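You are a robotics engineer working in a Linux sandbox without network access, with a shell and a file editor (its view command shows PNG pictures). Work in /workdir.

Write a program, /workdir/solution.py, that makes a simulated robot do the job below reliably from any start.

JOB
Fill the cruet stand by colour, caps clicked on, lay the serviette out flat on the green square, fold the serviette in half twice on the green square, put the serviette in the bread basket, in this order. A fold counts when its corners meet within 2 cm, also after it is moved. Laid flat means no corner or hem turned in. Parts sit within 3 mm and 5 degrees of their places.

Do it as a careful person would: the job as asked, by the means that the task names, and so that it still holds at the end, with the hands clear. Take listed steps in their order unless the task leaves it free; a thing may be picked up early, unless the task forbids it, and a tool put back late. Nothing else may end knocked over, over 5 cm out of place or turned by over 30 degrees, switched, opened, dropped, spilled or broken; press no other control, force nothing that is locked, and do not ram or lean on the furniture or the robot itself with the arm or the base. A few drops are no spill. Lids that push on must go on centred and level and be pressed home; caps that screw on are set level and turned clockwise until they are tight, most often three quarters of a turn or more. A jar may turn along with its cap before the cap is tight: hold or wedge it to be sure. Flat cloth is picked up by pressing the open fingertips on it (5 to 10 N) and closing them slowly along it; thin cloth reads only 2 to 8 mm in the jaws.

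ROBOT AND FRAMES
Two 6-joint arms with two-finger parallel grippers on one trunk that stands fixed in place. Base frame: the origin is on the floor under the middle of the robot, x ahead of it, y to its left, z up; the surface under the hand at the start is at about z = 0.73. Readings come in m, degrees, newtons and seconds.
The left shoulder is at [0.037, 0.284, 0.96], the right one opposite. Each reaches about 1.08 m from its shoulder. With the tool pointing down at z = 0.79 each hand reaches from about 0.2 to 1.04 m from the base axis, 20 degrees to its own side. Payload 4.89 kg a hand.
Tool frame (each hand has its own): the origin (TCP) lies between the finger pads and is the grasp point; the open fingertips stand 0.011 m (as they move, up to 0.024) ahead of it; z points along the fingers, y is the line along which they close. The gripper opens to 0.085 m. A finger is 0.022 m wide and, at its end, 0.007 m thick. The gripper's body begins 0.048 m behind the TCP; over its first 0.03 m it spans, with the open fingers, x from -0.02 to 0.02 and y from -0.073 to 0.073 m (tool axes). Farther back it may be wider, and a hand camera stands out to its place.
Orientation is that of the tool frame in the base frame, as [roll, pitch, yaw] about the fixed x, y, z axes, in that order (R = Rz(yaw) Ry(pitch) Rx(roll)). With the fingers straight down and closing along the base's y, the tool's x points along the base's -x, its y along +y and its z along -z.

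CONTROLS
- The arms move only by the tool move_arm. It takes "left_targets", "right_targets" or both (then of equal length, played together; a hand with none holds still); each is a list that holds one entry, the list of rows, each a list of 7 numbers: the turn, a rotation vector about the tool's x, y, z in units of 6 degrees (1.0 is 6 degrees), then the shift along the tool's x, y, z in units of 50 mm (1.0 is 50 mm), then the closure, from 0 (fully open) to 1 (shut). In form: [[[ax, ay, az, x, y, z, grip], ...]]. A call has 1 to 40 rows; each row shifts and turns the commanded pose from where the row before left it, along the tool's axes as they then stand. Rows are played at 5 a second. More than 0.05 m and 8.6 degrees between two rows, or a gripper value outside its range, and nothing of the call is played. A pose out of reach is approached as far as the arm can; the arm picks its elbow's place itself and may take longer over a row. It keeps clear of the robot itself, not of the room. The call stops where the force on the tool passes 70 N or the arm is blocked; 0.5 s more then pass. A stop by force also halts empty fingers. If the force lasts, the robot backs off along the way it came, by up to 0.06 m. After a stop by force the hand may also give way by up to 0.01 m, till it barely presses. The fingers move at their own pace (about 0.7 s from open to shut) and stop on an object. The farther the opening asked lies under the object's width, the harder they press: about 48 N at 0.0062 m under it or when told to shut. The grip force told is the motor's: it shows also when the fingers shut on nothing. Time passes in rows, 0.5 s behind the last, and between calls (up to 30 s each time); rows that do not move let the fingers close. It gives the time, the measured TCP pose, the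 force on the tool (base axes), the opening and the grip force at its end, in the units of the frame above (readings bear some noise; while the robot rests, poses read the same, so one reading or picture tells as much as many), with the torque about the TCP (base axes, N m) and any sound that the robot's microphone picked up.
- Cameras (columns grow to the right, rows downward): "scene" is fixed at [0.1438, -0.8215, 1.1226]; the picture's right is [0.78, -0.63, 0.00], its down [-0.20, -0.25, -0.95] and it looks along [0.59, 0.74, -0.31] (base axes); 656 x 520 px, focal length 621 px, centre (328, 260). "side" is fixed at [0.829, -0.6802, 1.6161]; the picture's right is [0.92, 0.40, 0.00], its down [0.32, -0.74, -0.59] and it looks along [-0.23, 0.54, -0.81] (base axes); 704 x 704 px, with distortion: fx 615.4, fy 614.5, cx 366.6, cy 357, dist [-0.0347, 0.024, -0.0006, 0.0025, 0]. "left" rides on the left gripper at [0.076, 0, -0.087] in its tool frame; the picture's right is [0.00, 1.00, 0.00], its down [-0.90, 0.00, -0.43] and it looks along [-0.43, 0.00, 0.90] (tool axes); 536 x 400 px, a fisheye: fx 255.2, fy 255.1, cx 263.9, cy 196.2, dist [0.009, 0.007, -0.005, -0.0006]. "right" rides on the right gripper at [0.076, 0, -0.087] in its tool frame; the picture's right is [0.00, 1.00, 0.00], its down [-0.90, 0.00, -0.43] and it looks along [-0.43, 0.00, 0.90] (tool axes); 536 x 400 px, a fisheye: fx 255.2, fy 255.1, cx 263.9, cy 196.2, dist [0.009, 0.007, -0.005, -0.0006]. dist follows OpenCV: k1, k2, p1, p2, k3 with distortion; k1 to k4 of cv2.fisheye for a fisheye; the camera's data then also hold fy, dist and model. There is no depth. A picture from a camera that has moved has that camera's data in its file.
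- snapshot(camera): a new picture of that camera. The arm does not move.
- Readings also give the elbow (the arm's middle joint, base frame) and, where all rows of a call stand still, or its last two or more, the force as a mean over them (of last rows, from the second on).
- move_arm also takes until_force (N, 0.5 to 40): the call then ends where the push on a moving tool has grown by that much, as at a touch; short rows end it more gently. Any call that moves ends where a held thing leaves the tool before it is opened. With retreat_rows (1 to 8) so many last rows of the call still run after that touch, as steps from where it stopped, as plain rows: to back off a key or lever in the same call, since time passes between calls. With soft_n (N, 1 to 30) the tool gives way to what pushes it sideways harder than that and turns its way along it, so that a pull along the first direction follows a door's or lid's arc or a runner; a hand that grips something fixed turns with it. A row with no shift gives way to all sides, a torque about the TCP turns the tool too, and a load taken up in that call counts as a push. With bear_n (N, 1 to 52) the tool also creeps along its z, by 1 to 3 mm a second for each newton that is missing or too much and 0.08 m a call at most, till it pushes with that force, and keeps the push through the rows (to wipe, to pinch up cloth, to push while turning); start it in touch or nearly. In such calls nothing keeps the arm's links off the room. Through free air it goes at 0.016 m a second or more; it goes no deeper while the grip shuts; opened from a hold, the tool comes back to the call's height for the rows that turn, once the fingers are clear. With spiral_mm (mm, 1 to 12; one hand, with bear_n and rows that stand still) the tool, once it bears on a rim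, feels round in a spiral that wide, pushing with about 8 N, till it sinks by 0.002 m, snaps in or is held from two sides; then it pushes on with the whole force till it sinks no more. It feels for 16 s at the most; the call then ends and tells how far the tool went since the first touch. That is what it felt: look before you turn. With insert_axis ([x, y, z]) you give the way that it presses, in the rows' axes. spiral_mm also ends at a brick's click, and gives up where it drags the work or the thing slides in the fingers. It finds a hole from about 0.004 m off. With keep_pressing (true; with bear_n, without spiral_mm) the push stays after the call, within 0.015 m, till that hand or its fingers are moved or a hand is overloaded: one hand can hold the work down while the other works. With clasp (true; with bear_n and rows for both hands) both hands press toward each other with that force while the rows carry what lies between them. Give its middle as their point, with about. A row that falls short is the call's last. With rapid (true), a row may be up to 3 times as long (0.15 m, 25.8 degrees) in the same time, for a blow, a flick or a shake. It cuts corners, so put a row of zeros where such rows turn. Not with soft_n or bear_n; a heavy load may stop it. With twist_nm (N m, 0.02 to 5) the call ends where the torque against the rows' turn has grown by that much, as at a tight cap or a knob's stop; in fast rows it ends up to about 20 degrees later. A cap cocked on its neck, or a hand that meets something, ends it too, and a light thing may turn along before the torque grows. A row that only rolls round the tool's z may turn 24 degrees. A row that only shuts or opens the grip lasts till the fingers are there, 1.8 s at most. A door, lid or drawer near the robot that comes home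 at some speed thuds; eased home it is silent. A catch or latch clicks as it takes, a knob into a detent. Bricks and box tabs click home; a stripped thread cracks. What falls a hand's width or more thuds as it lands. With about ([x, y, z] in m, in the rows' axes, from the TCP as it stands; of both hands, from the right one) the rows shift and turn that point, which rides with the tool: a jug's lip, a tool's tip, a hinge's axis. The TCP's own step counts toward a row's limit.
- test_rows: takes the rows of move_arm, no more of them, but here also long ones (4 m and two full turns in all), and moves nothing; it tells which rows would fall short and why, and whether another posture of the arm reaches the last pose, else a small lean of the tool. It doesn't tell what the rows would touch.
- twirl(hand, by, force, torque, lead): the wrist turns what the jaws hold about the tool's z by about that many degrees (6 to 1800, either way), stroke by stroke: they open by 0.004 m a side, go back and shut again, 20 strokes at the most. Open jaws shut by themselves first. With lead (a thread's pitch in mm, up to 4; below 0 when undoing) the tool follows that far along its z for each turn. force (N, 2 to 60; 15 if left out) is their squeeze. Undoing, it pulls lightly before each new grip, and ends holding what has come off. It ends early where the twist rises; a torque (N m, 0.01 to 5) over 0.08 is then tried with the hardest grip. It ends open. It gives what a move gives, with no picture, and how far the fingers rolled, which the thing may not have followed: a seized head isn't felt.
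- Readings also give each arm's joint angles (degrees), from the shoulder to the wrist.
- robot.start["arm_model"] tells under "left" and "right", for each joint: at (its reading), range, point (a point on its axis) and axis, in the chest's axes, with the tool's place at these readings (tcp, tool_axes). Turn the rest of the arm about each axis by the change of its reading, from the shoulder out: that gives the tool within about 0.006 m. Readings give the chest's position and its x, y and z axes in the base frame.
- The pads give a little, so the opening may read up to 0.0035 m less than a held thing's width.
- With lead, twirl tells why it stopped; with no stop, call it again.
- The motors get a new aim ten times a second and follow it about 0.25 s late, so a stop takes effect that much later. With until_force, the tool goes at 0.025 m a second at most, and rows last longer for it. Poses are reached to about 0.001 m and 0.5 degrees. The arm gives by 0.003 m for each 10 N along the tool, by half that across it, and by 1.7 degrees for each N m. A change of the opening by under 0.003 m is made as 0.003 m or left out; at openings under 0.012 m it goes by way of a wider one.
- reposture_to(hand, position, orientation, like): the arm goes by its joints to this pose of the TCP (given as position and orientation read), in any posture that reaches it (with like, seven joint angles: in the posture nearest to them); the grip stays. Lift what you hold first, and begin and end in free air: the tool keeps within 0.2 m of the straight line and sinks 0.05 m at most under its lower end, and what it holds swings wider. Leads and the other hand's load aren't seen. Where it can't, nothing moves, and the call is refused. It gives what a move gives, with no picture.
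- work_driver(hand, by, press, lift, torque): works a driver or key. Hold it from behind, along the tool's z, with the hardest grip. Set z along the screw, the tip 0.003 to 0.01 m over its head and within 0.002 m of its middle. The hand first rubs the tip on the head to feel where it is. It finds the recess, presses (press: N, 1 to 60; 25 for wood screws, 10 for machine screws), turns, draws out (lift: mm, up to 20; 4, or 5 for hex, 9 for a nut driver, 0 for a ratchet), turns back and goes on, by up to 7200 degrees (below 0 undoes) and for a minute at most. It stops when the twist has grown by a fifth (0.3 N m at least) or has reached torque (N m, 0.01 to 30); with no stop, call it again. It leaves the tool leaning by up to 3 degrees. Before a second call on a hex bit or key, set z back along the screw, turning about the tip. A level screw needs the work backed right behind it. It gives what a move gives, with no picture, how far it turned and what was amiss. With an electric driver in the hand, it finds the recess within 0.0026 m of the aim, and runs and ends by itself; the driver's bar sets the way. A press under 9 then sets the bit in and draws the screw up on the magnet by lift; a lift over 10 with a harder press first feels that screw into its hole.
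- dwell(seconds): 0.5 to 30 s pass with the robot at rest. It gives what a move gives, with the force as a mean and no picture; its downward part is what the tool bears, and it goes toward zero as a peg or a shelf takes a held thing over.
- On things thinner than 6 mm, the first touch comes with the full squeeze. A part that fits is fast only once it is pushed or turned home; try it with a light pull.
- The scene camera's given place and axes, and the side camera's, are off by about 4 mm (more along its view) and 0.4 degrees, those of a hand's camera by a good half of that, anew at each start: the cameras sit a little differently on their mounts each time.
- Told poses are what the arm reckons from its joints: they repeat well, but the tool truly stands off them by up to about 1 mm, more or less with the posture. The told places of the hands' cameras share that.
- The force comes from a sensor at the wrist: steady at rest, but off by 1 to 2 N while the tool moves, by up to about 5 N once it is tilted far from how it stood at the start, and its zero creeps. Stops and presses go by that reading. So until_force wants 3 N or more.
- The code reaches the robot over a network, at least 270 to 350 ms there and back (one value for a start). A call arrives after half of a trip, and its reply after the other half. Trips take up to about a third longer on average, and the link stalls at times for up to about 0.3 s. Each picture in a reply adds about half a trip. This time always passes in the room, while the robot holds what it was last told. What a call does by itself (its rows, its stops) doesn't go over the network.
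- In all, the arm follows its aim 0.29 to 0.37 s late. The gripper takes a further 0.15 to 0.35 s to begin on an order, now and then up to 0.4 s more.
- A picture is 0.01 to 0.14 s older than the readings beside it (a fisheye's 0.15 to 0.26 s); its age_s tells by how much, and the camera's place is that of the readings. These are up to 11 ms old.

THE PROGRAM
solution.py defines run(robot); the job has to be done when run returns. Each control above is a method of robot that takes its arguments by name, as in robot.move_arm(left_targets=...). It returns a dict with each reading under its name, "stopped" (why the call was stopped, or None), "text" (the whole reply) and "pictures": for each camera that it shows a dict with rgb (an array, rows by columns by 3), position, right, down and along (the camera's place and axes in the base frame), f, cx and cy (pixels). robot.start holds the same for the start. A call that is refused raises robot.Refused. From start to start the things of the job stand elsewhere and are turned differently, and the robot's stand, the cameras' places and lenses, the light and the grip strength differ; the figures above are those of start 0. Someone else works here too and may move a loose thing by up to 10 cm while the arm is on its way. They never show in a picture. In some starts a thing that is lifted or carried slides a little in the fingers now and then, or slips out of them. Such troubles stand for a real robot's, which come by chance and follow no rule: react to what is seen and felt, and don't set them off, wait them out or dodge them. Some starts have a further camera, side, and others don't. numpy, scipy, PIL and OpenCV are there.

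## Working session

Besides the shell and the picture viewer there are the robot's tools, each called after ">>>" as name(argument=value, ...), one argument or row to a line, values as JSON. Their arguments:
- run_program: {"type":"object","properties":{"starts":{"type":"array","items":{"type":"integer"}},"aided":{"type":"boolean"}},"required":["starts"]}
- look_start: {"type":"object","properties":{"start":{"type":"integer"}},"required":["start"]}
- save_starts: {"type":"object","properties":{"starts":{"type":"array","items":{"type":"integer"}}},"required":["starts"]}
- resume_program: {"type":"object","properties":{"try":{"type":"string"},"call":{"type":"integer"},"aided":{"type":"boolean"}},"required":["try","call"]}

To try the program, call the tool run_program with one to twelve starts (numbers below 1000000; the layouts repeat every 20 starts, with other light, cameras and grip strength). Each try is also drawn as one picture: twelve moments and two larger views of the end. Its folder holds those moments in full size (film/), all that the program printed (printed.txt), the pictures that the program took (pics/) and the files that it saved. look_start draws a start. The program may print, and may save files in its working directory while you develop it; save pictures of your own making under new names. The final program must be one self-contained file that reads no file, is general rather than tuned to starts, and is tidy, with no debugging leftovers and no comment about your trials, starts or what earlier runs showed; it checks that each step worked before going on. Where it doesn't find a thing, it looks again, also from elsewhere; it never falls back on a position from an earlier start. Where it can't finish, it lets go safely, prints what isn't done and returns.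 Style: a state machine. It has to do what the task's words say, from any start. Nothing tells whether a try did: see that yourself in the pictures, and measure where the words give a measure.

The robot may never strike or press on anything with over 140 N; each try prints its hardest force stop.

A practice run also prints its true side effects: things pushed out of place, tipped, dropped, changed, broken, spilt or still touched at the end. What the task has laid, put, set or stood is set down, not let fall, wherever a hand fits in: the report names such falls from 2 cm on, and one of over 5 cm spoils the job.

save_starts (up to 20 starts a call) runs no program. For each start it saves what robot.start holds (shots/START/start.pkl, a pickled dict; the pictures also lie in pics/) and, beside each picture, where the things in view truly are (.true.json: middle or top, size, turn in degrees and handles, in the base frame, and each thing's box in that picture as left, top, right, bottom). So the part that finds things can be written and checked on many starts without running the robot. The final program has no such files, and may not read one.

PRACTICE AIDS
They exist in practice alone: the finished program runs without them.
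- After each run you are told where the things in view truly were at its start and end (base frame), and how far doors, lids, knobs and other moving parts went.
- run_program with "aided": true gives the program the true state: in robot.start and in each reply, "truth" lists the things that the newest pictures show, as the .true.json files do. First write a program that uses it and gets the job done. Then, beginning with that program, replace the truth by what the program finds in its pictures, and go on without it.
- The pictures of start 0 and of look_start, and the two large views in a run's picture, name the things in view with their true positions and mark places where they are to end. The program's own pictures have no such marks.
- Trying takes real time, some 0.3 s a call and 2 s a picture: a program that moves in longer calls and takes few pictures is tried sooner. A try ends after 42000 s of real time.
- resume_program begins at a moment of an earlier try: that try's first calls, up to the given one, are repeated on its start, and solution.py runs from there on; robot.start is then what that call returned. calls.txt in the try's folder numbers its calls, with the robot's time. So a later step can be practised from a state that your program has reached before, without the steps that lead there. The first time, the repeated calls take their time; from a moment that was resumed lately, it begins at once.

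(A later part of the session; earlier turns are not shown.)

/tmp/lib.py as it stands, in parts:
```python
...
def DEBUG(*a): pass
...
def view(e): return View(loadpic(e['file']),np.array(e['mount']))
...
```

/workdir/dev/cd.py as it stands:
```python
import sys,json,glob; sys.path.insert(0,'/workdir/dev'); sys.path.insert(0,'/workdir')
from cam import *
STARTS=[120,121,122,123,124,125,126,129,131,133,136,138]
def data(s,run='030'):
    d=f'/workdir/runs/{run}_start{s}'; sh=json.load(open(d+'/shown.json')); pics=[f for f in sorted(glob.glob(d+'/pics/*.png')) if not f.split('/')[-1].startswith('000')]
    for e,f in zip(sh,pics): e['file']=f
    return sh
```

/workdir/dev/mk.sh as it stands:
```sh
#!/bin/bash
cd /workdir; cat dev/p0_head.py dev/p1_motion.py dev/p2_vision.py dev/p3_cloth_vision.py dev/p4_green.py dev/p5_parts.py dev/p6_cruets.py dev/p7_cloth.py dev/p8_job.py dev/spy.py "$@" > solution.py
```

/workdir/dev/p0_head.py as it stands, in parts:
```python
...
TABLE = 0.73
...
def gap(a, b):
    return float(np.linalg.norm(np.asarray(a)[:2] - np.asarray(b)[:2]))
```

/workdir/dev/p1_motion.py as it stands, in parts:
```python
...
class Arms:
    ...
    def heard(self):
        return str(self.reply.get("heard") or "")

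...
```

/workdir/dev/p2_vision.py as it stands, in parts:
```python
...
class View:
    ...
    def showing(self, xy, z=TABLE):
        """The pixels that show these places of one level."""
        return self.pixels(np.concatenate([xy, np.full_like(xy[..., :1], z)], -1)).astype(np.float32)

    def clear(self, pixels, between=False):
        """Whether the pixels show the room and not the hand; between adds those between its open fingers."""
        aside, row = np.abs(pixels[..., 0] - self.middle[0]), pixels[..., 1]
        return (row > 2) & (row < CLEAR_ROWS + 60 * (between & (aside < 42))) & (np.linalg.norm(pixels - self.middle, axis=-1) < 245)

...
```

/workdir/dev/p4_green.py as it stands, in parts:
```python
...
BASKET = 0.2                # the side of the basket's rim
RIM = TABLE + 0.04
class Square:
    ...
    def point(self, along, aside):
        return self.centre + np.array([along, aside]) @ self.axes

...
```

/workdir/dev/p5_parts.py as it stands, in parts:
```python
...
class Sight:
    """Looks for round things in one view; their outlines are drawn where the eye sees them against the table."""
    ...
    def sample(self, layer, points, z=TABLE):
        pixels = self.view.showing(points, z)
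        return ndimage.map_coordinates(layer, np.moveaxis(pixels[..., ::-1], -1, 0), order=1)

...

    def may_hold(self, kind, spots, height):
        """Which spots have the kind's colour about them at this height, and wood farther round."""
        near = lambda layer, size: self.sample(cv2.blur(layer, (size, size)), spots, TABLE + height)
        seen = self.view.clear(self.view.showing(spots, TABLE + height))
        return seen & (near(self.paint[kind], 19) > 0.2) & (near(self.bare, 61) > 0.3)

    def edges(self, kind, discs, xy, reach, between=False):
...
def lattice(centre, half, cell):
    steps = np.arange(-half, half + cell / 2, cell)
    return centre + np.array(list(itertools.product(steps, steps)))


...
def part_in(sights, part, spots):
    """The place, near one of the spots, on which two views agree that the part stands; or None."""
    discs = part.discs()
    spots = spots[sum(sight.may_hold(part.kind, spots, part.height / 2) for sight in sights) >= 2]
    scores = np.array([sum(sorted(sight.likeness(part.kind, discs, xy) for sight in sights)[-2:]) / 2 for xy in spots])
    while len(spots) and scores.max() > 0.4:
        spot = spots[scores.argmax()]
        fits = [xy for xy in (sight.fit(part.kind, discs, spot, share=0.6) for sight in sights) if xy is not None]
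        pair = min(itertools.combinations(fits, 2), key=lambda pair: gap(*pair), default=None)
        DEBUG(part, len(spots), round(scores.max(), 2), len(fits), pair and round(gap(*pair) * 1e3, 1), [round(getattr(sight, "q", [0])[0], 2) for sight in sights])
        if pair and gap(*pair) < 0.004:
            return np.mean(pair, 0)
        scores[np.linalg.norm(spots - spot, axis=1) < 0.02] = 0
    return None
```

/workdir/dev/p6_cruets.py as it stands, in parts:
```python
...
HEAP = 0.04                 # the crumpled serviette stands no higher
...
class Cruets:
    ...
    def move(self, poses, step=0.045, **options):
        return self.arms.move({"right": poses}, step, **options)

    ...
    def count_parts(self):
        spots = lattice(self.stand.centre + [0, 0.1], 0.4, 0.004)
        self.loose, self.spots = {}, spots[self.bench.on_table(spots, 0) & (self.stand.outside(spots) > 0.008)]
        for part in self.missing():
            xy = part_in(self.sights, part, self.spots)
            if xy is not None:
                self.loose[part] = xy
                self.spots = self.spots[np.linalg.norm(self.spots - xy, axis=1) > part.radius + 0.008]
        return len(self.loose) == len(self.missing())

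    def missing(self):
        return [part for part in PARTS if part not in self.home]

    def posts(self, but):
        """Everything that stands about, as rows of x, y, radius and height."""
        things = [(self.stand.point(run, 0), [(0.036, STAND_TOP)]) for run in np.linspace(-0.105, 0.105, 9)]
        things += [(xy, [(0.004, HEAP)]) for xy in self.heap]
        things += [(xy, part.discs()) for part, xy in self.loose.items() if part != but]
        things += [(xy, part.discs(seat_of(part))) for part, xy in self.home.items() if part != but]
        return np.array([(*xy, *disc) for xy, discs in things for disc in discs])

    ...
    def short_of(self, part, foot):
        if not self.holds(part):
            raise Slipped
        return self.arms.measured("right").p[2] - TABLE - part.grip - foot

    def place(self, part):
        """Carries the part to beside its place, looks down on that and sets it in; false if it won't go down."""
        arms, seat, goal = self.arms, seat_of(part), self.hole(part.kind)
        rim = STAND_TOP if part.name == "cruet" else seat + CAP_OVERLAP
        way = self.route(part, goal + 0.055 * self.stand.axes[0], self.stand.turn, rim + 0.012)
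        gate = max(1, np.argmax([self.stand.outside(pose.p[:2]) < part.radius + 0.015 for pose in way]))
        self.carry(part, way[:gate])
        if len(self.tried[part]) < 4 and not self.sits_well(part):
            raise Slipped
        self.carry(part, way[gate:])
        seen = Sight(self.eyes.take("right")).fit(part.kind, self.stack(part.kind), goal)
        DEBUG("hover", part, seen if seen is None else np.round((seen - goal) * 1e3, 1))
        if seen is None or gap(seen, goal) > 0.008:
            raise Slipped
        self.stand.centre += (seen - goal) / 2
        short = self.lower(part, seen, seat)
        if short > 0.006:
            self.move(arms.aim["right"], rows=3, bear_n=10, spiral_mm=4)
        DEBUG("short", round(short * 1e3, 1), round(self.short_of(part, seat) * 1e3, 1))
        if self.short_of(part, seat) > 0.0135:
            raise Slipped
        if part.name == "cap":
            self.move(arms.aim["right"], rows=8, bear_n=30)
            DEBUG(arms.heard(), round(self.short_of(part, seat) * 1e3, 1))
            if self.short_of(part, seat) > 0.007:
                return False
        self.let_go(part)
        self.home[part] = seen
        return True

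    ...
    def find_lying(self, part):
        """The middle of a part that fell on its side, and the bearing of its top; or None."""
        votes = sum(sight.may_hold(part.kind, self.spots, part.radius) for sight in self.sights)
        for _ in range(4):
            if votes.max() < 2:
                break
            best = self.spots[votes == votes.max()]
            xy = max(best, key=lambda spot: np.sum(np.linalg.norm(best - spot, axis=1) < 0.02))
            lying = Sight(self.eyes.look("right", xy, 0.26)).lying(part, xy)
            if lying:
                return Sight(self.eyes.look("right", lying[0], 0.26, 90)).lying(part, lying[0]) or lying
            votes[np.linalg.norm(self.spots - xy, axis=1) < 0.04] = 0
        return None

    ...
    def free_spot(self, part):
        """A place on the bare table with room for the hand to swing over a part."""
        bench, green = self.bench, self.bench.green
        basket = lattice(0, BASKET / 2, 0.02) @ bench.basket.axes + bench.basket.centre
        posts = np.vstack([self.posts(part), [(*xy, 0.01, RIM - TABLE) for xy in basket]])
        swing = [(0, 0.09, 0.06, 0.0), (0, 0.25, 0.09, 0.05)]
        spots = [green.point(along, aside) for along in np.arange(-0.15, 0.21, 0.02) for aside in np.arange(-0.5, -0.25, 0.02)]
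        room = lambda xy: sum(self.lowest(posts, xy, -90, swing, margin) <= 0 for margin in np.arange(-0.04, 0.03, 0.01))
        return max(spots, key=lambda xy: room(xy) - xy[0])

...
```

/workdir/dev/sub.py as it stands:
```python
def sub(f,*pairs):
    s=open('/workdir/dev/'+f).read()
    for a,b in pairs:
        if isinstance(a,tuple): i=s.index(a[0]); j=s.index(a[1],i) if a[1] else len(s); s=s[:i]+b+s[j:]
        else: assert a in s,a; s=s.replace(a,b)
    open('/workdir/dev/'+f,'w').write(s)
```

```bash
cd /workdir; ls runs/032_start162; grep -v '^#' runs/032_start162/log.txt | head -80 | cut -c1-200
```

```text
calls.txt
film
film.png
log.txt
pics
printed.txt
shown.json
solution.py
STATE survey  call 0
STATE find_stand  call 16
DO find_stand call 18
  D stand 1.0
  D sightings 16
STATE take_stock  call 26
DO take_stock call 26
  D oil cruet 889 0.81 3 0.5 [np.float64(0.85), np.float64(0.66), np.float64(0.8)]
  D vinegar cruet 601 0.94 3 0.9 [np.float64(0.76), np.float64(0.87), np.float64(0.71)]
  D salt cruet 169 0.77 3 0.4 [np.float64(0.9), np.float64(0.92), np.float64(0.7)]
  D pepper cruet 558 0.96 3 0.3 [np.float64(0.97), np.float64(0.92), np.float64(0.92)]
  D oil cap 1103 1.0 3 0.1 [np.float64(1.02), np.float64(1.0), np.float64(0.79)]
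  D vinegar cap 320 1.0 3 0.5 [np.float64(0.98), np.float64(1.02), np.float64(0.91)]
  D salt cap 111 0.88 3 0.4 [np.float64(0.82), np.float64(1.0), np.float64(1.06)]
  D pepper cap 553 0.97 3 0.3 [np.float64(0.98), np.float64(1.02), np.float64(1.02)]
DO pick call 32
  D pre salt cruet -90 [ 0.4 -0.2]
STATE take_stock call 40 {'centre': [0.546, -0.23, 0.747], 'tilt': 91}
DO take_stock call 40
  D salt cruet 244 0.52 0 None [np.float64(0.4), np.float64(0.4), np.float64(0.47)]
  D salt cruet 244 0.41 0 None [np.float64(0.22), np.float64(0.34), np.float64(0.32)]
  D oil cruet 677 0.82 3 0.4 [np.float64(0.82), np.float64(0.68), np.float64(0.88)]
  D vinegar cruet 604 0.96 3 0.2 [np.float64(0.79), np.float64(0.81), np.float64(0.78)]
  D pepper cruet 577 0.96 3 0.3 [np.float64(1.0), np.float64(0.94), np.float64(0.93)]
  D oil cap 932 1.0 3 0.1 [np.float64(1.0), np.float64(1.02), np.float64(1.0)]
  D vinegar cap 322 1.0 3 0.6 [np.float64(0.98), np.float64(0.98), np.float64(0.91)]
  D salt cap 290 0.88 3 0.3 [np.float64(0.93), np.float64(0.92), np.float64(1.0)]
  D pepper cap 529 0.97 3 0.3 [np.float64(0.98), np.float64(1.02), np.float64(1.0)]
  D salt cruet 259 0.52 0 None [np.float64(0.4), np.float64(0.4), np.float64(0.47), 0]
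  D salt cruet 259 0.44 1 None [np.float64(0.54), np.float64(0.44), np.float64(1.0), np.float64(0.43)]
  D salt cruet 259 0.41 0 None [np.float64(0.22), np.float64(0.34), np.float64(0.32), np.float64(0.43)]
  D oil cruet 887 0.86 4 0.3 [np.float64(0.84), np.float64(0.66), np.float64(0.85), np.float64(0.78)]
  D vinegar cruet 759 0.96 4 0.2 [np.float64(0.79), np.float64(0.81), np.float64(0.78), np.float64(0.79)]
  D pepper cruet 723 0.96 4 0.0 [np.float64(1.0), np.float64(0.94), np.float64(0.93), np.float64(0.7)]
  D oil cap 1104 1.0 4 0.1 [np.float64(1.0), np.float64(1.02), np.float64(1.0), np.float64(1.02)]
  D vinegar cap 505 1.0 4 0.2 [np.float64(0.98), np.float64(0.98), np.float64(0.91), np.float64(0.88)]
  D salt cap 291 0.92 4 0.3 [np.float64(0.93), np.float64(0.92), np.float64(1.0), np.float64(0.81)]
  D pepper cap 593 0.97 4 0.3 [np.float64(0.98), np.float64(1.02), np.float64(1.0), np.float64(1.0)]
  D salt cruet 260 0.55 0 None [np.float64(0.25), np.float64(0.34), np.float64(0.44), np.float64(1.0), np.float64(0.38)]
  D salt cruet 260 0.44 1 None [np.float64(0.54), np.float64(0.44), np.float64(1.0), np.float64(0.43), np.float64(0.38)]
  D oil cruet 1023 0.86 4 0.3 [np.float64(0.84), np.float64(0.66), np.float64(0.85), np.float64(0.78), np.float64(0.38)]
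  D vinegar cruet 969 0.96 5 0.2 [np.float64(0.79), np.float64(0.81), np.float64(0.78), np.float64(0.79), np.float64(0.7)]
  D pepper cruet 830 0.96 4 0.0 [np.float64(1.0), np.float64(0.94), np.float64(0.93), np.float64(0.7), np.float64(0.7)]
  D oil cap 1152 1.0 4 0.1 [np.float64(1.0), np.float64(1.02), np.float64(1.0), np.float64(1.02), np.float64(0.7)]
  D vinegar cap 702 1.0 5 0.2 [np.float64(0.98), np.float64(0.98), np.float64(0.91), np.float64(0.88), np.float64(0.91)]
  D salt cap 303 0.92 4 0.3 [np.float64(0.93), np.float64(0.92), np.float64(1.0), np.float64(0.81), np.float64(0.91)]
  D pepper cap 771 0.97 5 0.3 [np.float64(0.98), np.float64(1.02), np.float64(1.0), np.float64(1.0), np.float64(1.02)]
  D salt cruet 260 0.55 0 None [np.float64(0.25), np.float64(0.34), np.float64(0.44), np.float64(1.0), np.float64(0.38), 0]
  D salt cruet 260 0.44 1 None [np.float64(0.54), np.float64(0.44), np.float64(1.0), np.float64(0.43), np.float64(0.38), 0]
  D oil cruet 1103 0.86 4 0.3 [np.float64(0.84), np.float64(0.66), np.float64(0.85), np.float64(0.78), np.float64(0.38), 0]
  D vinegar cruet 969 0.96 6 0.2 [np.float64(0.79), np.float64(0.81), np.float64(0.78), np.float64(0.79), np.float64(0.7), np.float64(1.06)]
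  D pepper cruet 957 0.96 4 0.0 [np.float64(1.0), np.float64(0.94), np.float64(0.93), np.float64(0.7), np.float64(0.7), np.float64(1.06)]
  D oil cap 1161 1.0 4 0.1 [np.float64(1.0), np.float64(1.02), np.float64(1.0), np.float64(1.02), np.float64(0.7), np.float64(1.06)]
  D vinegar cap 703 1.0 5 0.2 [np.float64(0.98), np.float64(0.98), np.float64(0.91), np.float64(0.88), np.float64(0.91), np.float64(1.06)]
  D salt cap 303 0.92 4 0.3 [np.float64(0.93), np.float64(0.92), np.float64(1.0), np.float64(0.81), np.float64(0.91), np.float64(1.06)]
  D pepper cap 888 0.97 5 0.3 [np.float64(0.98), np.float64(1.02), np.float64(1.0), np.float64(1.0), np.float64(1.02), np.float64(1.06)]
  D salt cruet 260 0.55 0 None [np.float64(0.25), np.float64(0.34), np.float64(0.44), np.float64(1.0), np.float64(0.38), np.float64(1.06), 0]
  D salt cruet 260 0.44 1 None [np.float64(0.54), np.float64(0.44), np.float64(1.0), np.float64(0.43), np.float64(0.38), np.float64(1.06), 0]
  D oil cruet 1313 0.86 4 0.3 [np.float64(0.84), np.float64(0.66), np.float64(0.85), np.float64(0.78), np.float64(0.38), np.float64(1.06), 0]
  D vinegar cruet 969 0.96 6 0.2 [np.float64(0.79), np.float64(0.81), np.float64(0.78), np.float64(0.79), np.float64(0.7), np.float64(1.06), 0]
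  D pepper cruet 1106 0.96 4 0.0 [np.float64(1.0), np.float64(0.94), np.float64(0.93), np.float64(0.7), np.float64(0.7), np.float64(1.06), 0]
  D oil cap 1351 1.0 4 0.1 [np.float64(1.0), np.float64(1.02), np.float64(1.0), np.float64(1.02), np.float64(0.7), np.float64(1.06), 0]
  D vinegar cap 703 1.0 5 0.2 [np.float64(0.98), np.float64(0.98), np.float64(0.91), np.float64(0.88), np.float64(0.91), np.float64(1.06), 0]
  D salt cap 303 0.92 4 0.3 [np.float64(0.93), np.float64(0.92), np.float64(1.0), np.float64(0.81), np.float64(0.91), np.float64(1.06), 0]
  D pepper cap 1087 0.97 5 0.3 [np.float64(0.98), np.float64(1.02), np.float64(1.0), np.float64(1.0), np.float64(1.02), np.float64(1.06), 0]
take_stock salt cruet False {'centre': [0.546, -0.23, 0.747], 'tilt': 91}
STATE pick_part call 54 {'centre': [0.546, -0.23, 0.747], 'tilt': 91}
STATE raise_part call 54 {'centre': [0.546, -0.23, 0.747], 'tilt': 91}
DO find_lying call 54
  D lying salt cruet [ 0.546 -0.231] 88 [ 0.0031 -0.0016] 251 176
  D lying salt cruet [ 0.546 -0.231] 88 [ 0.0022 -0.0014] 257 191
DO turn_upright call 61
raise_part salt cruet [ 0.83  -0.102] {'centre': [0.83, -0.102, 0.758], 'tilt': 0}
STATE pick_part call 71 {'centre': [0.83, -0.102, 0.758], 'tilt': 0}
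DO pick call 71
  D pre salt cruet -120 [-0.4 -0.2]
STATE place_part call 75 {'centre': [0.83, -0.102, 0.758], 'tilt': 0}
  D carry [12, 12, 12, 12, 12, 12, 12, 12, 12, 12, 12, 12, 12, 12, 12, 12, 12, 12, 12, 12, 12, 12, 12, 14, 36]
  D sits [0.4 0.9]
  D carry [36, 36, 36, 36, 36, 36, 36]
```

View /workdir/runs/032_start163/film.png

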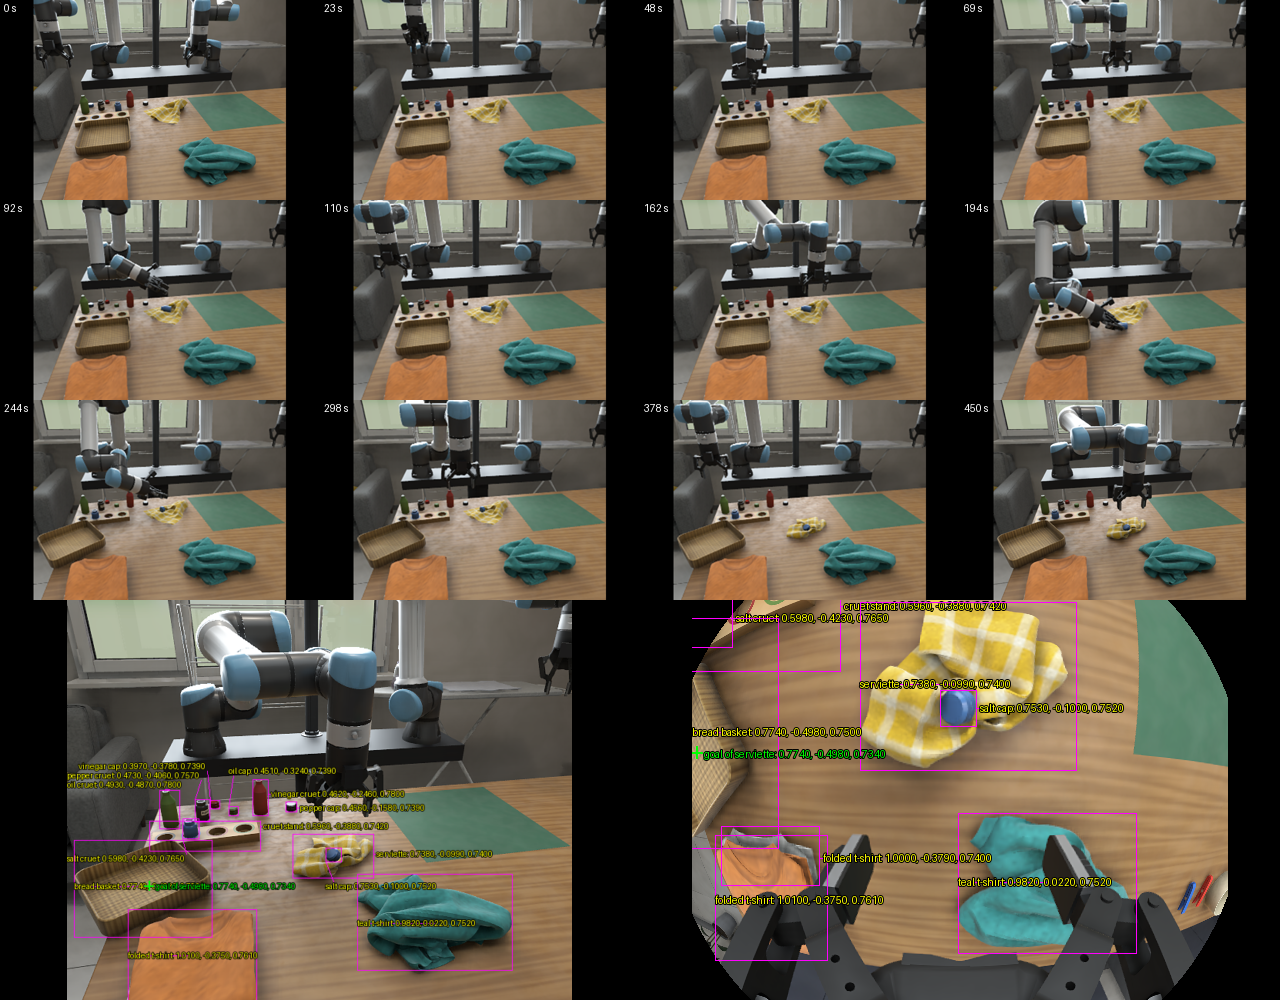

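```bash
cd /workdir; f(){ grep -v '^#' runs/032_start$1/log.txt | grep -v 'np.float' | cut -c1-170; }; echo == 165; f 165 | sed -n '22,75p'; echo == 166; f 166 | tail -12; echo == 167;  f 167 | sed -n '14,50p'; grep -h '70 N\|passed\|blocked' runs/032_start16[157]/log.txt | cut -c1-260
```

```text
== 165
  D pre salt cruet 60 [ 0.1 -0.5]
STATE place_part call 75 {'centre': [0.85, -0.163, 0.758], 'tilt': 0}
  D carry [12, 12, 12, 12, 12, 12, 14]
  D sits [ 0.6 -0.7]
  D carry [36, 36, 36, 36, 36]
  D hover salt cruet [-0.1 -0.3]
  D short 0.7 0.7
DO pick call 83
  D pre salt cap 50 [ 0.5 -0.4]
STATE take_stock call 91 {'centre': [0.581, -0.196, 0.739], 'tilt': 180}
DO take_stock call 91
take_stock salt cap [ 0.582 -0.194] {'centre': [0.581, -0.196, 0.739], 'tilt': 180}
STATE pick_part call 97 {'centre': [0.581, -0.196, 0.739], 'tilt': 180}
DO pick call 97
  D pre salt cap 20 [ 1.1 -1.4]
STATE place_part call 101 {'centre': [0.581, -0.197, 0.739], 'tilt': 180}
  D carry [19, 19, 19, 19, 33]
  D sits [ 1.  -0.3]
  D carry [36, 36, 36, 75, 75]
  D hover salt cap [-0.1 -0.3]
  D short 7.3 7.1
  D  2.4
STATE press_cap call 111 {'centre': [0.707, -0.385, 0.802], 'tilt': 180}
  D proud 1.9 
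DO take_off call 115
STATE put_back call 118 {'centre': [0.59, -0.441, 0.739], 'tilt': 180}
DO put_back call 118
STATE find_stand call 120 {'centre': [0.59, -0.441, 0.739], 'tilt': 180}
DO find_stand call 122
  D stand 0.95
  D sightings 16
STATE take_stock call 130 {'centre': [0.59, -0.441, 0.739], 'tilt': 180}
DO take_stock call 130
take_stock salt cap [ 0.59  -0.441] {'centre': [0.59, -0.441, 0.739], 'tilt': 180}
STATE pick_part call 136 {'centre': [0.59, -0.441, 0.739], 'tilt': 180}
DO pick call 136
  D pre salt cap -30 [ 3.1 -0.8]
STATE place_part call 140 {'centre': [0.591, -0.441, 0.739], 'tilt': 180}
  D carry [67, 67, 30, 30, 30, 30, 30, 26, 12, 12, 12, 36]
  D sits [-0.1 -1.6]
  D carry [36, 36, 75, 75]
  D hover salt cap [-0.  -0.6]
  D short 9.4 9.3
  D  4.9
STATE press_cap call 150 {'centre': [0.707, -0.386, 0.802], 'tilt': 180}
  D proud 5.3 
DO take_off call 154
STATE put_back call 157 {'centre': [0.705, -0.389, 0.802], 'tilt': 180}
DO put_back call 157
  D carry [75, 75, 75, 75, 56, 36, 12, 12, 12, 12, 12, 27, 30, 30, 67, 67]
STATE find_stand call 162 {'centre': [0.587, -0.44, 0.741], 'tilt': 180}
DO find_stand call 164
  D stand 0.94
  D sightings 16
== 166
Traceback (most recent call last):
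  File "solution.py", line 2070, in run
    only(p); topple(p); upto(p)
                        ~~~~^^^
  File "solution.py", line 2066, in upto
    STATE[0]=state.__name__; log('STATE',state.__name__,'call',r.n,T(p)); state=state()
                                                                                ~~~~~^^
  File "solution.py", line 1879, in raise_part
    raise Stuck(f"the {self.part} is not to be seen on the table")
<run_path>.Stuck: the oil cruet is not to be seen on the table

FAIL oil cruet Stuck('the oil cruet is not to be seen on the table') {'centre': [0.433, -0.153, 0.75], 'tilt': 90}
== 167
DO pick call 54
  D pre pepper cruet -60 [ 0.2 -2. ]
STATE place_part call 58 {'centre': [0.57, -0.158, 0.747], 'tilt': 91}
  D carry [12, 12, 12, 12, 12, 12, 12, 12, 12, 12, 14, 36]
  D sits [-1.4 -0.1]
  D carry [36, 36, 36, 36, 36]
  D hover pepper cruet [-0.2  0.4]
  D short 0.3 0.3
DO pick call 66
  D pre pepper cap -90 [ 0.5 -0.8]
STATE take_stock call 74 {'centre': [0.531, -0.307, 0.739], 'tilt': 180}
DO take_stock call 74
take_stock pepper cap [ 0.531 -0.308] {'centre': [0.531, -0.307, 0.739], 'tilt': 180}
STATE pick_part call 88 {'centre': [0.531, -0.307, 0.739], 'tilt': 180}
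DO pick call 88
  D pre pepper cap -30 [ 1.  -0.8]
STATE place_part call 92 {'centre': [0.531, -0.308, 0.739], 'tilt': 180}
  D carry [55, 55, 55, 55, 41, 39, 12, 12, 12, 39, 39]
  D sits [-0.1 -0.5]
  D carry [39, 75, 75, 75, 75, 75, 75]
  D hover pepper cap [-0.   0.2]
  D short 9.4 9.3
  D  3.8
STATE press_cap call 102 {'centre': [0.699, -0.531, 0.802], 'tilt': 180}
  D proud 2.1 
DO take_off call 106
STATE put_back call 109 {'centre': [0.746, -0.55, 0.747], 'tilt': 110}
DO put_back call 109
STATE find_stand call 111 {'centre': [0.746, -0.55, 0.747], 'tilt': 110}
DO find_stand call 113
  D stand 0.98
  D sightings 16
STATE take_stock call 121 {'centre': [0.746, -0.55, 0.747], 'tilt': 110}
DO take_stock call 121
take_stock pepper cap False {'centre': [0.746, -0.55, 0.747], 'tilt': 110}
STATE pick_part call 135 {'centre': [0.746, -0.55, 0.747], 'tilt': 110}
STATE raise_part call 135 {'centre': [0.746, -0.55, 0.747], 'tilt': 110}
#37 t296 c93.8 mv  stopped in row 14 (right hand): the force on the tool passed its limit at 81 N (the readings are from after the stop); the commanded pose is now the measured one R[0.5631, -0.1915, 0.8093] F[0.0, 1.0, 4.6] w0.0333 stops so far: 1, the hardes
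  D pre salt cruet -70 None
#37 t286 c92.9 mv  stopped in row 33 (right hand): the force on the tool passed its limit at 72 N (the readings are from after the stop); the commanded pose is now the measured one R[0.5441, -0.1891, 0.8125] F[0.7, -4.5, -0.4] w0.0333 stops so far: 1, the hard
#71 t725 c215.2 mv  stopped in row 16 (right hand): the force on the tool passed its limit at 70 N (the readings are from after the stop); the commanded pose is now the measured one R[0.5586, -0.2305, 0.8141] F[-3.2, -2.7, -0.7] w0.0319 stops so far: 1, the ha
#72 t734 c216.7 mv  stopped in row 2 (right hand): the force on the tool passed its limit at 70 N (the readings are from after the stop); the commanded pose is now the measured one R[0.5626, -0.2325, 0.7974] F[-2.0, -2.4, 2.1] w0.0599 stops so far: 2, the hard
#73 t738 c218.2 mv   R[0.5629, -0.2339, 0.8779] F[-3.0, -3.0, -1.0] w0.03 stops so far: 2, the hardest at 70 N
#74 t748 c222.1 dwell {'seconds': 3}  stops so far: 2, the hardest at 70 N
#75 t761 c226.4 mv   R[0.6529, -0.4384, 0.96] F[-0.5, 0.2, 0.2] w0.0851 stops so far: 2, the hardest at 70 N
#77 t770 c229.3 mv   R[0.6531, -0.2944, 0.9639] F[-0.1, -0.7, 0.2] w0.0851 stops so far: 2, the hardest at 70 N
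#79 t778 c232.2 mv   R[0.6537, -0.1552, 0.9641] F[0.0, 0.0, 0.5] w0.0851 stops so far: 2, the hardest at 70 N
#81 t817 c240.3 mv   R[0.6737, -0.536, 0.9645] F[0.1, 0.1, 0.0] w0.0851 stops so far: 2, the hardest at 70 N
#83 t861 c253.4 mv   R[0.6741, -0.0147, 0.9639] F[-0.1, -0.6, 0.1] w0.0851 stops so far: 2, the hardest at 70 N
#85 t902 c266.6 mv   R[0.857, -0.1189, 0.9666] F[-0.4, -0.3, 0.2] w0.0851 stops so far: 2, the hardest at 70 N
#87 t951 c282.4 mv   R[0.8637, -0.2563, 0.9649] F[-0.2, 0.3, 0.1] w0.0851 stops so far: 2, the hardest at 70 N
#89 t1030 c306.8 mv   R[0.5311, -0.3087, 0.7829] F[-0.1, 0.5, 0.8] w0.0479 stops so far: 2, the hardest at 70 N
#91 t1039 c309.4 mv {'until_force': 8}  R[0.5318, -0.3089, 0.7575] F[0.0, -0.1, 0.7] w0.0479 stops so far: 2, the hardest at 70 N
#92 t1046 c311.5 mv   R[0.5319, -0.3087, 0.7578] F[-0.1, 0.2, 0.8] w0.0319 stops so far: 2, the hardest at 70 N
#93 t1060 c315.5 mv   R[0.6303, -0.4719, 0.7974] F[-0.3, 0.3, -0.2] w0.0319 stops so far: 2, the hardest at 70 N
#95 t1074 c318.9 mv   R[0.6995, -0.586, 0.8326] F[-0.4, 0.6, -0.3] w0.0319 stops so far: 2, the hardest at 70 N
#97 t1084 c321.3 mv   R[0.6986, -0.5315, 0.8324] F[-0.1, -0.4, -0.3] w0.0319 stops so far: 2, the hardest at 70 N
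#98 t1093 c323.5 mv {'until_force': 5} stopped in row 7 (right hand): touch R[0.6985, -0.5316, 0.8209] F[-0.2, 0.4, 1.5] w0.0319 stops so far: 2, the hardest at 70 N
#99 t1169 c341.1 mv {'bear_n': 10, 'spiral_mm': 4}  R[0.6986, -0.5321, 0.8208] F[1.0, 2.1, 8.2] w0.0319 the right tool went since the first touch: [0.0, -0.0005, -0.0001] stops so far: 2, the hardest at 70 N
#100 t1181 c343.7 mv {'bear_n': 30}  R[0.6992, -0.5326, 0.8153] F[-0.6, 1.1, 26.0] w0.0319 stops so far: 2, the hardest at 70 N
#101 t1190 c346.1 mv   R[0.6991, -0.5327, 0.8156] F[0.2, 0.5, 0.1] w0.0487 stops so far: 2, the hardest at 70 N
#102 t1194 c347.5 mv   R[0.6978, -0.5322, 0.8389] F[0.1, 0.2, -0.2] w0.0487 stops so far: 2, the hardest at 70 N
#103 t1198 c349.2 mv   R[0.6991, -0.5317, 0.8411] F[-0.2, 0.3, -0.1] w0.0 stops so far: 2, the hardest at 70 N
#104 t1204 c351.2 mv {'until_force': 5} stopped in row 5 (right hand): touch R[0.6994, -0.5318, 0.8322] F[-0.1, 0.0, 0.4] w0.0 stops so far: 2, the hardest at 70 N
#105 t1212 c353.4 mv {'bear_n': 50}  R[0.7006, -0.5325, 0.8281] F[-5.9, 0.6, 47.4] w0.0 stops so far: 2, the hardest at 70 N
#106 t1218 c355.1 mv   R[0.6984, -0.5311, 0.8536] F[-0.2, 0.6, -0.5] w0.0 stops so far: 2, the hardest at 70 N
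#107 t1225 c357.0 mv   R[0.6989, -0.5315, 0.8448] F[0.0, 0.4, -0.4] w0.0507 stops so far: 2, the hardest at 70 N
#108 t1232 c359.2 mv {'until_force': 8}  R[0.6987, -0.5313, 0.8145] F[0.4, 0.2, 0.2] w0.0501 stops so far: 2, the hardest at 70 N
#109 t1239 c361.1 mv   R[0.6986, -0.5318, 0.8171] F[-1.9, 0.4, 6.1] w0.0 stops so far: 2, the hardest at 70 N
#110 t1245 c363.3 mv   R[0.6985, -0.5318, 0.8168] F[0.1, 0.5, 0.1] w0.0484 stops so far: 2, the hardest at 70 N
#111 t1249 c364.6 mv   R[0.6985, -0.5315, 0.8497] F[0.1, 0.0, -0.7] w0.0484 stops so far: 2, the hardest at 70 N
#112 t1259 c368.8 mv   R[0.8994, -0.4149, 0.9979] F[-0.4, 0.5, 0.1] w0.0851 stops so far: 2, the hardest at 70 N
#114 t1268 c372.1 mv   R[0.7624, -0.4356, 0.9944] F[0.8, 0.0, -0.5] w0.0851 stops so far: 2, the hardest at 70 N
#116 t1285 c378.6 mv   R[0.6973, -0.3724, 0.8942] F[0.5, 0.7, 0.3] w0.0851 stops so far: 2, the hardest at 70 N
#118 t1297 c383.2 mv   R[0.7615, -0.4366, 0.8946] F[-0.2, 0.5, -0.2] w0.0851 stops so far: 2, the hardest at 70 N
#120 t1308 c387.6 mv   R[0.697, -0.5016, 0.895] F[-0.2, -0.1, -0.4] w0.0851 stops so far: 2, the hardest at 70 N
#122 t1323 c393.6 mv   R[0.6522, -0.4354, 0.9641] F[0.2, -0.3, -0.1] w0.0851 stops so far: 2, the hardest at 70 N
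#124 t1330 c396.5 mv   R[0.6536, -0.2953, 0.9635] F[0.3, 0.0, -0.1] w0.0851 stops so far: 2, the hardest at 70 N
#126 t1338 c399.4 mv   R[0.6542, -0.155, 0.9646] F[0.3, -0.3, -0.2] w0.0851 stops so far: 2, the hardest at 70 N
#128 t1376 c412.2 mv   R[0.6732, -0.5366, 0.9645] F[0.1, 0.0, 0.0] w0.0851 stops so far: 2, the hardest at 70 N
#130 t1427 c426.7 mv   R[0.6734, -0.0149, 0.9638] F[0.0, -0.3, -0.4] w0.0851 stops so far: 2, the hardest at 70 N
#132 t1507 c447.4 mv   R[0.857, -0.1198, 0.9664] F[-0.2, 0.0, -0.7] w0.0851 stops so far: 2, the hardest at 70 N
#134 t1580 c466.4 mv   R[0.8635, -0.256, 0.965] F[0.0, 0.3, -0.5] w0.0851 stops so far: 2, the hardest at 70 N
#136 t1669 c496.0 mv   R[0.6425, -0.1725, 0.8937] F[0.2, -0.4, -0.1] w0.0851 stops so far: 2, the hardest at 70 N
#138 t1676 c498.6 mv   R[0.6992, -0.1234, 0.8942] F[-0.1, 0.1, -0.5] w0.0851 stops so far: 2, the hardest at 70 N
#140 t1682 c501.0 mv   R[0.7343, -0.1003, 0.8942] F[-0.1, 0.1, -0.7] w0.0851 stops so far: 2, the hardest at 70 N
#142 t1691 c504.8 mv   R[0.8075, -0.4434, 0.8947] F[0.1, 0.3, -0.6] w0.0851 stops so far: 2, the hardest at 70 N
```

```bash
cd /workdir; for s in runs/031_start*; do echo -n "$(basename $s): "; grep -A3 'D hover .* cap' $s/log.txt | grep -v '^#' >/dev/null; grep -v '^#' $s/log.txt | grep -A2 'D hover .* cap' | grep -v hover | grep -v '^--' | sed 's/  D//; s/short//' | tr '\n' '|' | cut -c1-260; echo; done; grep -v '^#' runs/032_start166/log.txt | grep lying; grep -v '^#' runs/032_start161/log.txt | grep 'salt cruet' | head -20 | cut -c1-150
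```

```text
031_start140:   1.7 1.7| snap -0.2|  1.6 1.6| snap 0.1|  1.7 1.7| snap -0.4|  1.3 1.3| snap -0.6|

031_start144:   1.4 1.4| snap -2.8|  1.1 1.1| snap -4.2|  2.1 2.1| snap -4.0|  7.4 0.4| snap -5.8|

031_start147:   1.1 1.1| snap -0.3|  0.5 0.5| snap -5.3|  1.4 1.4|  -5.1|  1.5 1.5| snap -4.5|

031_start148:   0.9 0.9| snap -0.6|  8.2 1.1| snap -0.4|  8.9 1.6| snap 0.2|  1.1 1.1| snap -0.6|

031_start150:   9.3 9.3|  8.5|  9.1 8.8|  8.7|  9.1 9.0|  8.2|  9.7 9.6|  9.0|  9.3 9.4|  8.5|

031_start152:   1.8 1.8| snap 0.0|  1.4 1.4| snap -0.1|  8.3 1.1| snap -0.5|

031_start153:   1.2 1.2| snap -0.5|  1.4 1.4| snap -0.3|  1.3 1.3| snap -0.7|  1.8 1.8| snap 0.3|

031_start154:   1.9 1.9| snap 0.1|  1.7 1.7| snap -0.8|  1.4 1.4| snap -0.9|  7.6 1.3| snap -2.6|

031_start155:   1.1 1.1| snap -0.9|  1.3 1.3| snap -1.0|  1.2 1.2| snap -2.1|  1.4 1.4| snap -0.7|

031_start156:   1.0 1.0| snap -1.9|  1.2 1.2| snap -0.9|  1.0 1.0| snap -1.8|  1.7 1.7| snap -2.4|

031_start157:   3.9 3.9| snap 2.4|  8.5 1.3| snap -0.4|  7.7 0.9| snap -0.6|  1.6 1.6| snap -0.2|

031_start159:   1.1 1.1| snap -2.4|  1.3 1.3| snap -1.3|  7.3 0.5| snap -3.9|  7.9 0.8| snap -0.3|

DO find_lying call 52
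  D lying oil cruet [ 0.619 -0.201] 124 [-0.0481 -0.0042] 79 136
  D lying oil cruet [ 0.528 -0.171] 99 [-0.0634 -0.0236] 37 52
  D lying oil cruet [0.674 0.075] 0 [-0.039 -0.011] 272 125
  D lying oil cruet [ 0.52  -0.102] 87 [-0.0547 -0.0224] 77 49
  D salt cruet 187 0.77 3 0.6 [np.float64(0.81), np.float64(0.79), np.float64(0.89)]
  D pre salt cruet -100 [ 0.7 -1.2]
  D salt cruet 234 0.66 1 None [np.float64(0.48), np.float64(0.42), np.float64(0.93)]
  D salt cruet 234 0.54 0 None [np.float64(0.4), np.float64(0.5), np.float64(0.57)]
  D salt cruet 234 0.41 0 None [np.float64(0.5), np.float64(0.45), np.float64(0.44)]
  D salt cruet 277 0.66 2 4.2 [np.float64(0.48), np.float64(0.42), np.float64(0.93), np.float64(1.0)]
  D salt cruet 277 0.54 0 None [np.float64(0.4), np.float64(0.5), np.float64(0.57), np.float64(0.52)]
  D salt cruet 277 0.41 0 None [np.float64(0.5), np.float64(0.45), np.float64(0.44), np.float64(0.21)]
  D salt cruet 287 0.66 0 None [np.float64(0.43), np.float64(0.47), np.float64(0.46), np.float64(0.28), np.float64(0.59)]
  D salt cruet 287 0.66 2 4.2 [np.float64(0.48), np.float64(0.42), np.float64(0.93), np.float64(1.0), np.float64(0.59)]
  D salt cruet 287 0.41 0 None [np.float64(0.4), np.float64(0.52), np.float64(0.47), np.float64(0.54), np.float64(0.57)]
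  D salt cruet 287 0.66 0 None [np.float64(0.43), np.float64(0.47), np.float64(0.46), np.float64(0.28), np.float64(0.59), 0]
  D salt cruet 287 0.66 2 4.2 [np.float64(0.48), np.float64(0.42), np.float64(0.93), np.float64(1.0), np.float64(0.59), 0]
  D salt cruet 287 0.41 0 None [np.float64(0.4), np.float64(0.52), np.float64(0.47), np.float64(0.54), np.float64(0.57), 0]
  D salt cruet 287 0.66 0 None [np.float64(0.43), np.float64(0.47), np.float64(0.46), np.float64(0.28), np.float64(0.59), 0, 0]
  D salt cruet 287 0.66 2 4.2 [np.float64(0.48), np.float64(0.42), np.float64(0.93), np.float64(1.0), np.float64(0.59), 0, 0]
  D salt cruet 287 0.41 0 None [np.float64(0.4), np.float64(0.52), np.float64(0.47), np.float64(0.54), np.float64(0.57), 0, 0]
take_stock salt cruet False {'centre': [0.56, -0.194, 0.747], 'tilt': 91}
  D lying salt cruet [ 0.56  -0.195] 83 [ 0.0018 -0.0019] 239 161
  D lying salt cruet [ 0.56  -0.194] 82 [ 0.0026 -0.0012] 259 170
```

```bash
cd /workdir; cat dev/sub.py; cat /tmp/lib.py; cat dev/sh.py
python3 - <<'E'
import sys; sys.path.insert(0,'dev')
from sub import sub
sub('dev/p5_parts.py',
('''    def may_hold(self, kind, spots, height):
        """Which spots have the kind's colour about them at this height, and wood farther round."""
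        near = lambda layer, size: self.sample(cv2.blur(layer, (size, size)), spots, TABLE + height)
        seen = self.view.clear(self.view.showing(spots, TABLE + height))
        return seen & (near(self.paint[kind], 19) > 0.2) & (near(self.bare, 61) > 0.3)
''','''    def painted(self, kind, spots, height):
        """From 0 to 1: how much of the kind's colour lies about each spot at this height, with wood farther round."""
        near = lambda layer, size: self.sample(cv2.blur(layer, (size, size)), spots, TABLE + height)
        seen = self.view.clear(self.view.showing(spots, TABLE + height))
        return near(self.paint[kind], 19) * (seen & (near(self.bare, 61) > 0.3))
'''),
('''    """The place, near one of the spots, on which two views agree that the part stands; or None."""''',
 '''    """The likeness and the place, near one of the spots, on which two views agree that the part stands; or None."""'''),
('sight.may_hold(part.kind, spots, part.height / 2) for','sight.painted(part.kind, spots, part.height / 2) > 0.2 for'),
('            return np.mean(pair, 0)\n','            return scores.max(), np.mean(pair, 0)\n'))
sub('dev/p6_cruets.py',
(('        for part in self.missing():\n            xy = part_in','        return len(self.loose) == len(self.missing())'),
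'''        finds = {part: part_in(self.sights, part, self.spots) for part in self.missing()}
        while any(finds.values()):
            part = max(filter(finds.get, finds), key=lambda found: finds[found][0])
            xy = self.loose[part] = finds.pop(part)[1]
            self.spots = self.spots[np.linalg.norm(self.spots - xy, axis=1) > part.radius + 0.008]
            for rival, find in finds.items():
                if find and gap(find[1], xy) < part.radius + 0.008:
                    finds[rival] = part_in(self.sights, rival, self.spots)
'''),
('''        things += [(xy, [(0.004, HEAP)]) for xy in self.heap]
''','''        things += [(xy, [(0.004, HEAP)]) for xy in self.heap]
        things += [(self.bench.basket.point(*place), [(0.01, RIM - TABLE)]) for place in lattice(0, BASKET / 2 - 0.005, 0.01)]
'''),
('''        if part.name == "cap":
            self.move(arms.aim["right"], rows=8, bear_n=30)
            DEBUG(arms.heard(), round(self.short_of(part, seat) * 1e3, 1))
            if self.short_of(part, seat) > 0.007:
                return False
''','''        if part.name == "cap":
            if self.short_of(part, seat) > 0.006:
                return False
            self.move(arms.aim["right"], rows=8, bear_n=30)
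            DEBUG(arms.heard(), round(self.short_of(part, seat) * 1e3, 1))
'''),
(('        votes = sum(sight.may_hold','            lying = Sight('),
'''        shares = np.sort([sight.painted(part.kind, self.spots, part.radius) for sight in self.sights], 0)[-2]
        for _ in range(5):
            if shares.max() < 0.2:
                break
            xy = self.spots[shares.argmax()]
'''),
('            votes[np.linalg.norm','            shares[np.linalg.norm'),
('''        bench, green = self.bench, self.bench.green
        basket = lattice(0, BASKET / 2, 0.02) @ bench.basket.axes + bench.basket.centre
        posts = np.vstack([self.posts(part), [(*xy, 0.01, RIM - TABLE) for xy in basket]])
''','''        green, posts = self.bench.green, self.posts(part)
'''))
E
sed -n '/def count_parts/,/def missing/p;/def find_lying/,/def pick_lying/p' dev/p6_cruets.py
```

```text
def sub(f,*pairs):
    s=open('/workdir/dev/'+f).read()
    for a,b in pairs:
        if isinstance(a,tuple): i=s.index(a[0]); j=s.index(a[1],i) if a[1] else len(s); s=s[:i]+b+s[j:]
        else: assert a in s,a; s=s.replace(a,b)
    open('/workdir/dev/'+f,'w').write(s)
import sys,time,collections; sys.path.insert(0,'/workdir/dev')
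from cd import *
from sh import *
import cam
def DEBUG(*a): pass
exec(''.join(open('/workdir/dev/'+f).read() for f in('p0_head.py','p1_motion.py','p2_vision.py','p3_cloth_vision.py','p4_green.py','p5_parts.py')))
S31=[147,148,150,152,154,155,157,159,140,144,153,156]
parts={str(p):p for p in [*CRUETS.values(),*CAPS.values()]}
def view(e): return View(loadpic(e['file']),np.array(e['mount']))
def tcp(v):
    told=np.array([v.picture[k] for k in("right","down","along")],float).T; C=Rotation.from_matrix(np.array([[0,1,0],[-0.9,0,-0.43],[-0.43,0,0.9]]).T).as_matrix(); R=Rotation.from_matrix(told).as_matrix()@C.T
    return np.array(v.picture['position'])-R@CAMERA_AT
import sys,json,glob; sys.path.insert(0,'/workdir/dev'); sys.path.insert(0,'/workdir')
from cam import *
def shown(run,s):
    d=f'/workdir/runs/{run}_start{s}'; sh=json.load(open(d+'/shown.json')); pics=[f for f in sorted(glob.glob(d+'/pics/*.png')) if not f.split('/')[-1].startswith('000')]
    for e,f in zip(sh,pics): e['file']=f
    return sh
def pic(run,s,n): return [e for e in shown(run,s) if e['n']>=n][0]
    def count_parts(self):
        spots = lattice(self.stand.centre + [0, 0.1], 0.4, 0.004)
        self.loose, self.spots = {}, spots[self.bench.on_table(spots, 0) & (self.stand.outside(spots) > 0.008)]
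        for part in self.missing():
            xy = part_in(self.sights, part, self.spots)
            if xy is not None:
                self.loose[part] = xy
                self.spots = self.spots[np.linalg.norm(self.spots - xy, axis=1) > part.radius + 0.008]
        return len(self.loose) == len(self.missing())

    def missing(self):
    def find_lying(self, part):
        """The middle of a part that fell on its side, and the bearing of its top; or None."""
        votes = sum(sight.may_hold(part.kind, self.spots, part.radius) for sight in self.sights)
        for _ in range(4):
            if votes.max() < 2:
                break
            best = self.spots[votes == votes.max()]
            xy = max(best, key=lambda spot: np.sum(np.linalg.norm(best - spot, axis=1) < 0.02))
            lying = Sight(self.eyes.look("right", xy, 0.26)).lying(part, xy)
            if lying:
                return Sight(self.eyes.look("right", lying[0], 0.26, 90)).lying(part, lying[0]) or lying
            votes[np.linalg.norm(self.spots - xy, axis=1) < 0.04] = 0
        return None

    def pick_lying(self, part, middle, top):Traceback (most recent call last):
  File "<stdin>", line 3, in <module>
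  File "/workdir/dev/sub.py", line 2, in sub
    s=open('/workdir/dev/'+f).read()
      ~~~~^^^^^^^^^^^^^^^^^^^
FileNotFoundError: [Errno 2] No such file or directory: '/workdir/dev/dev/p5_parts.py'
```

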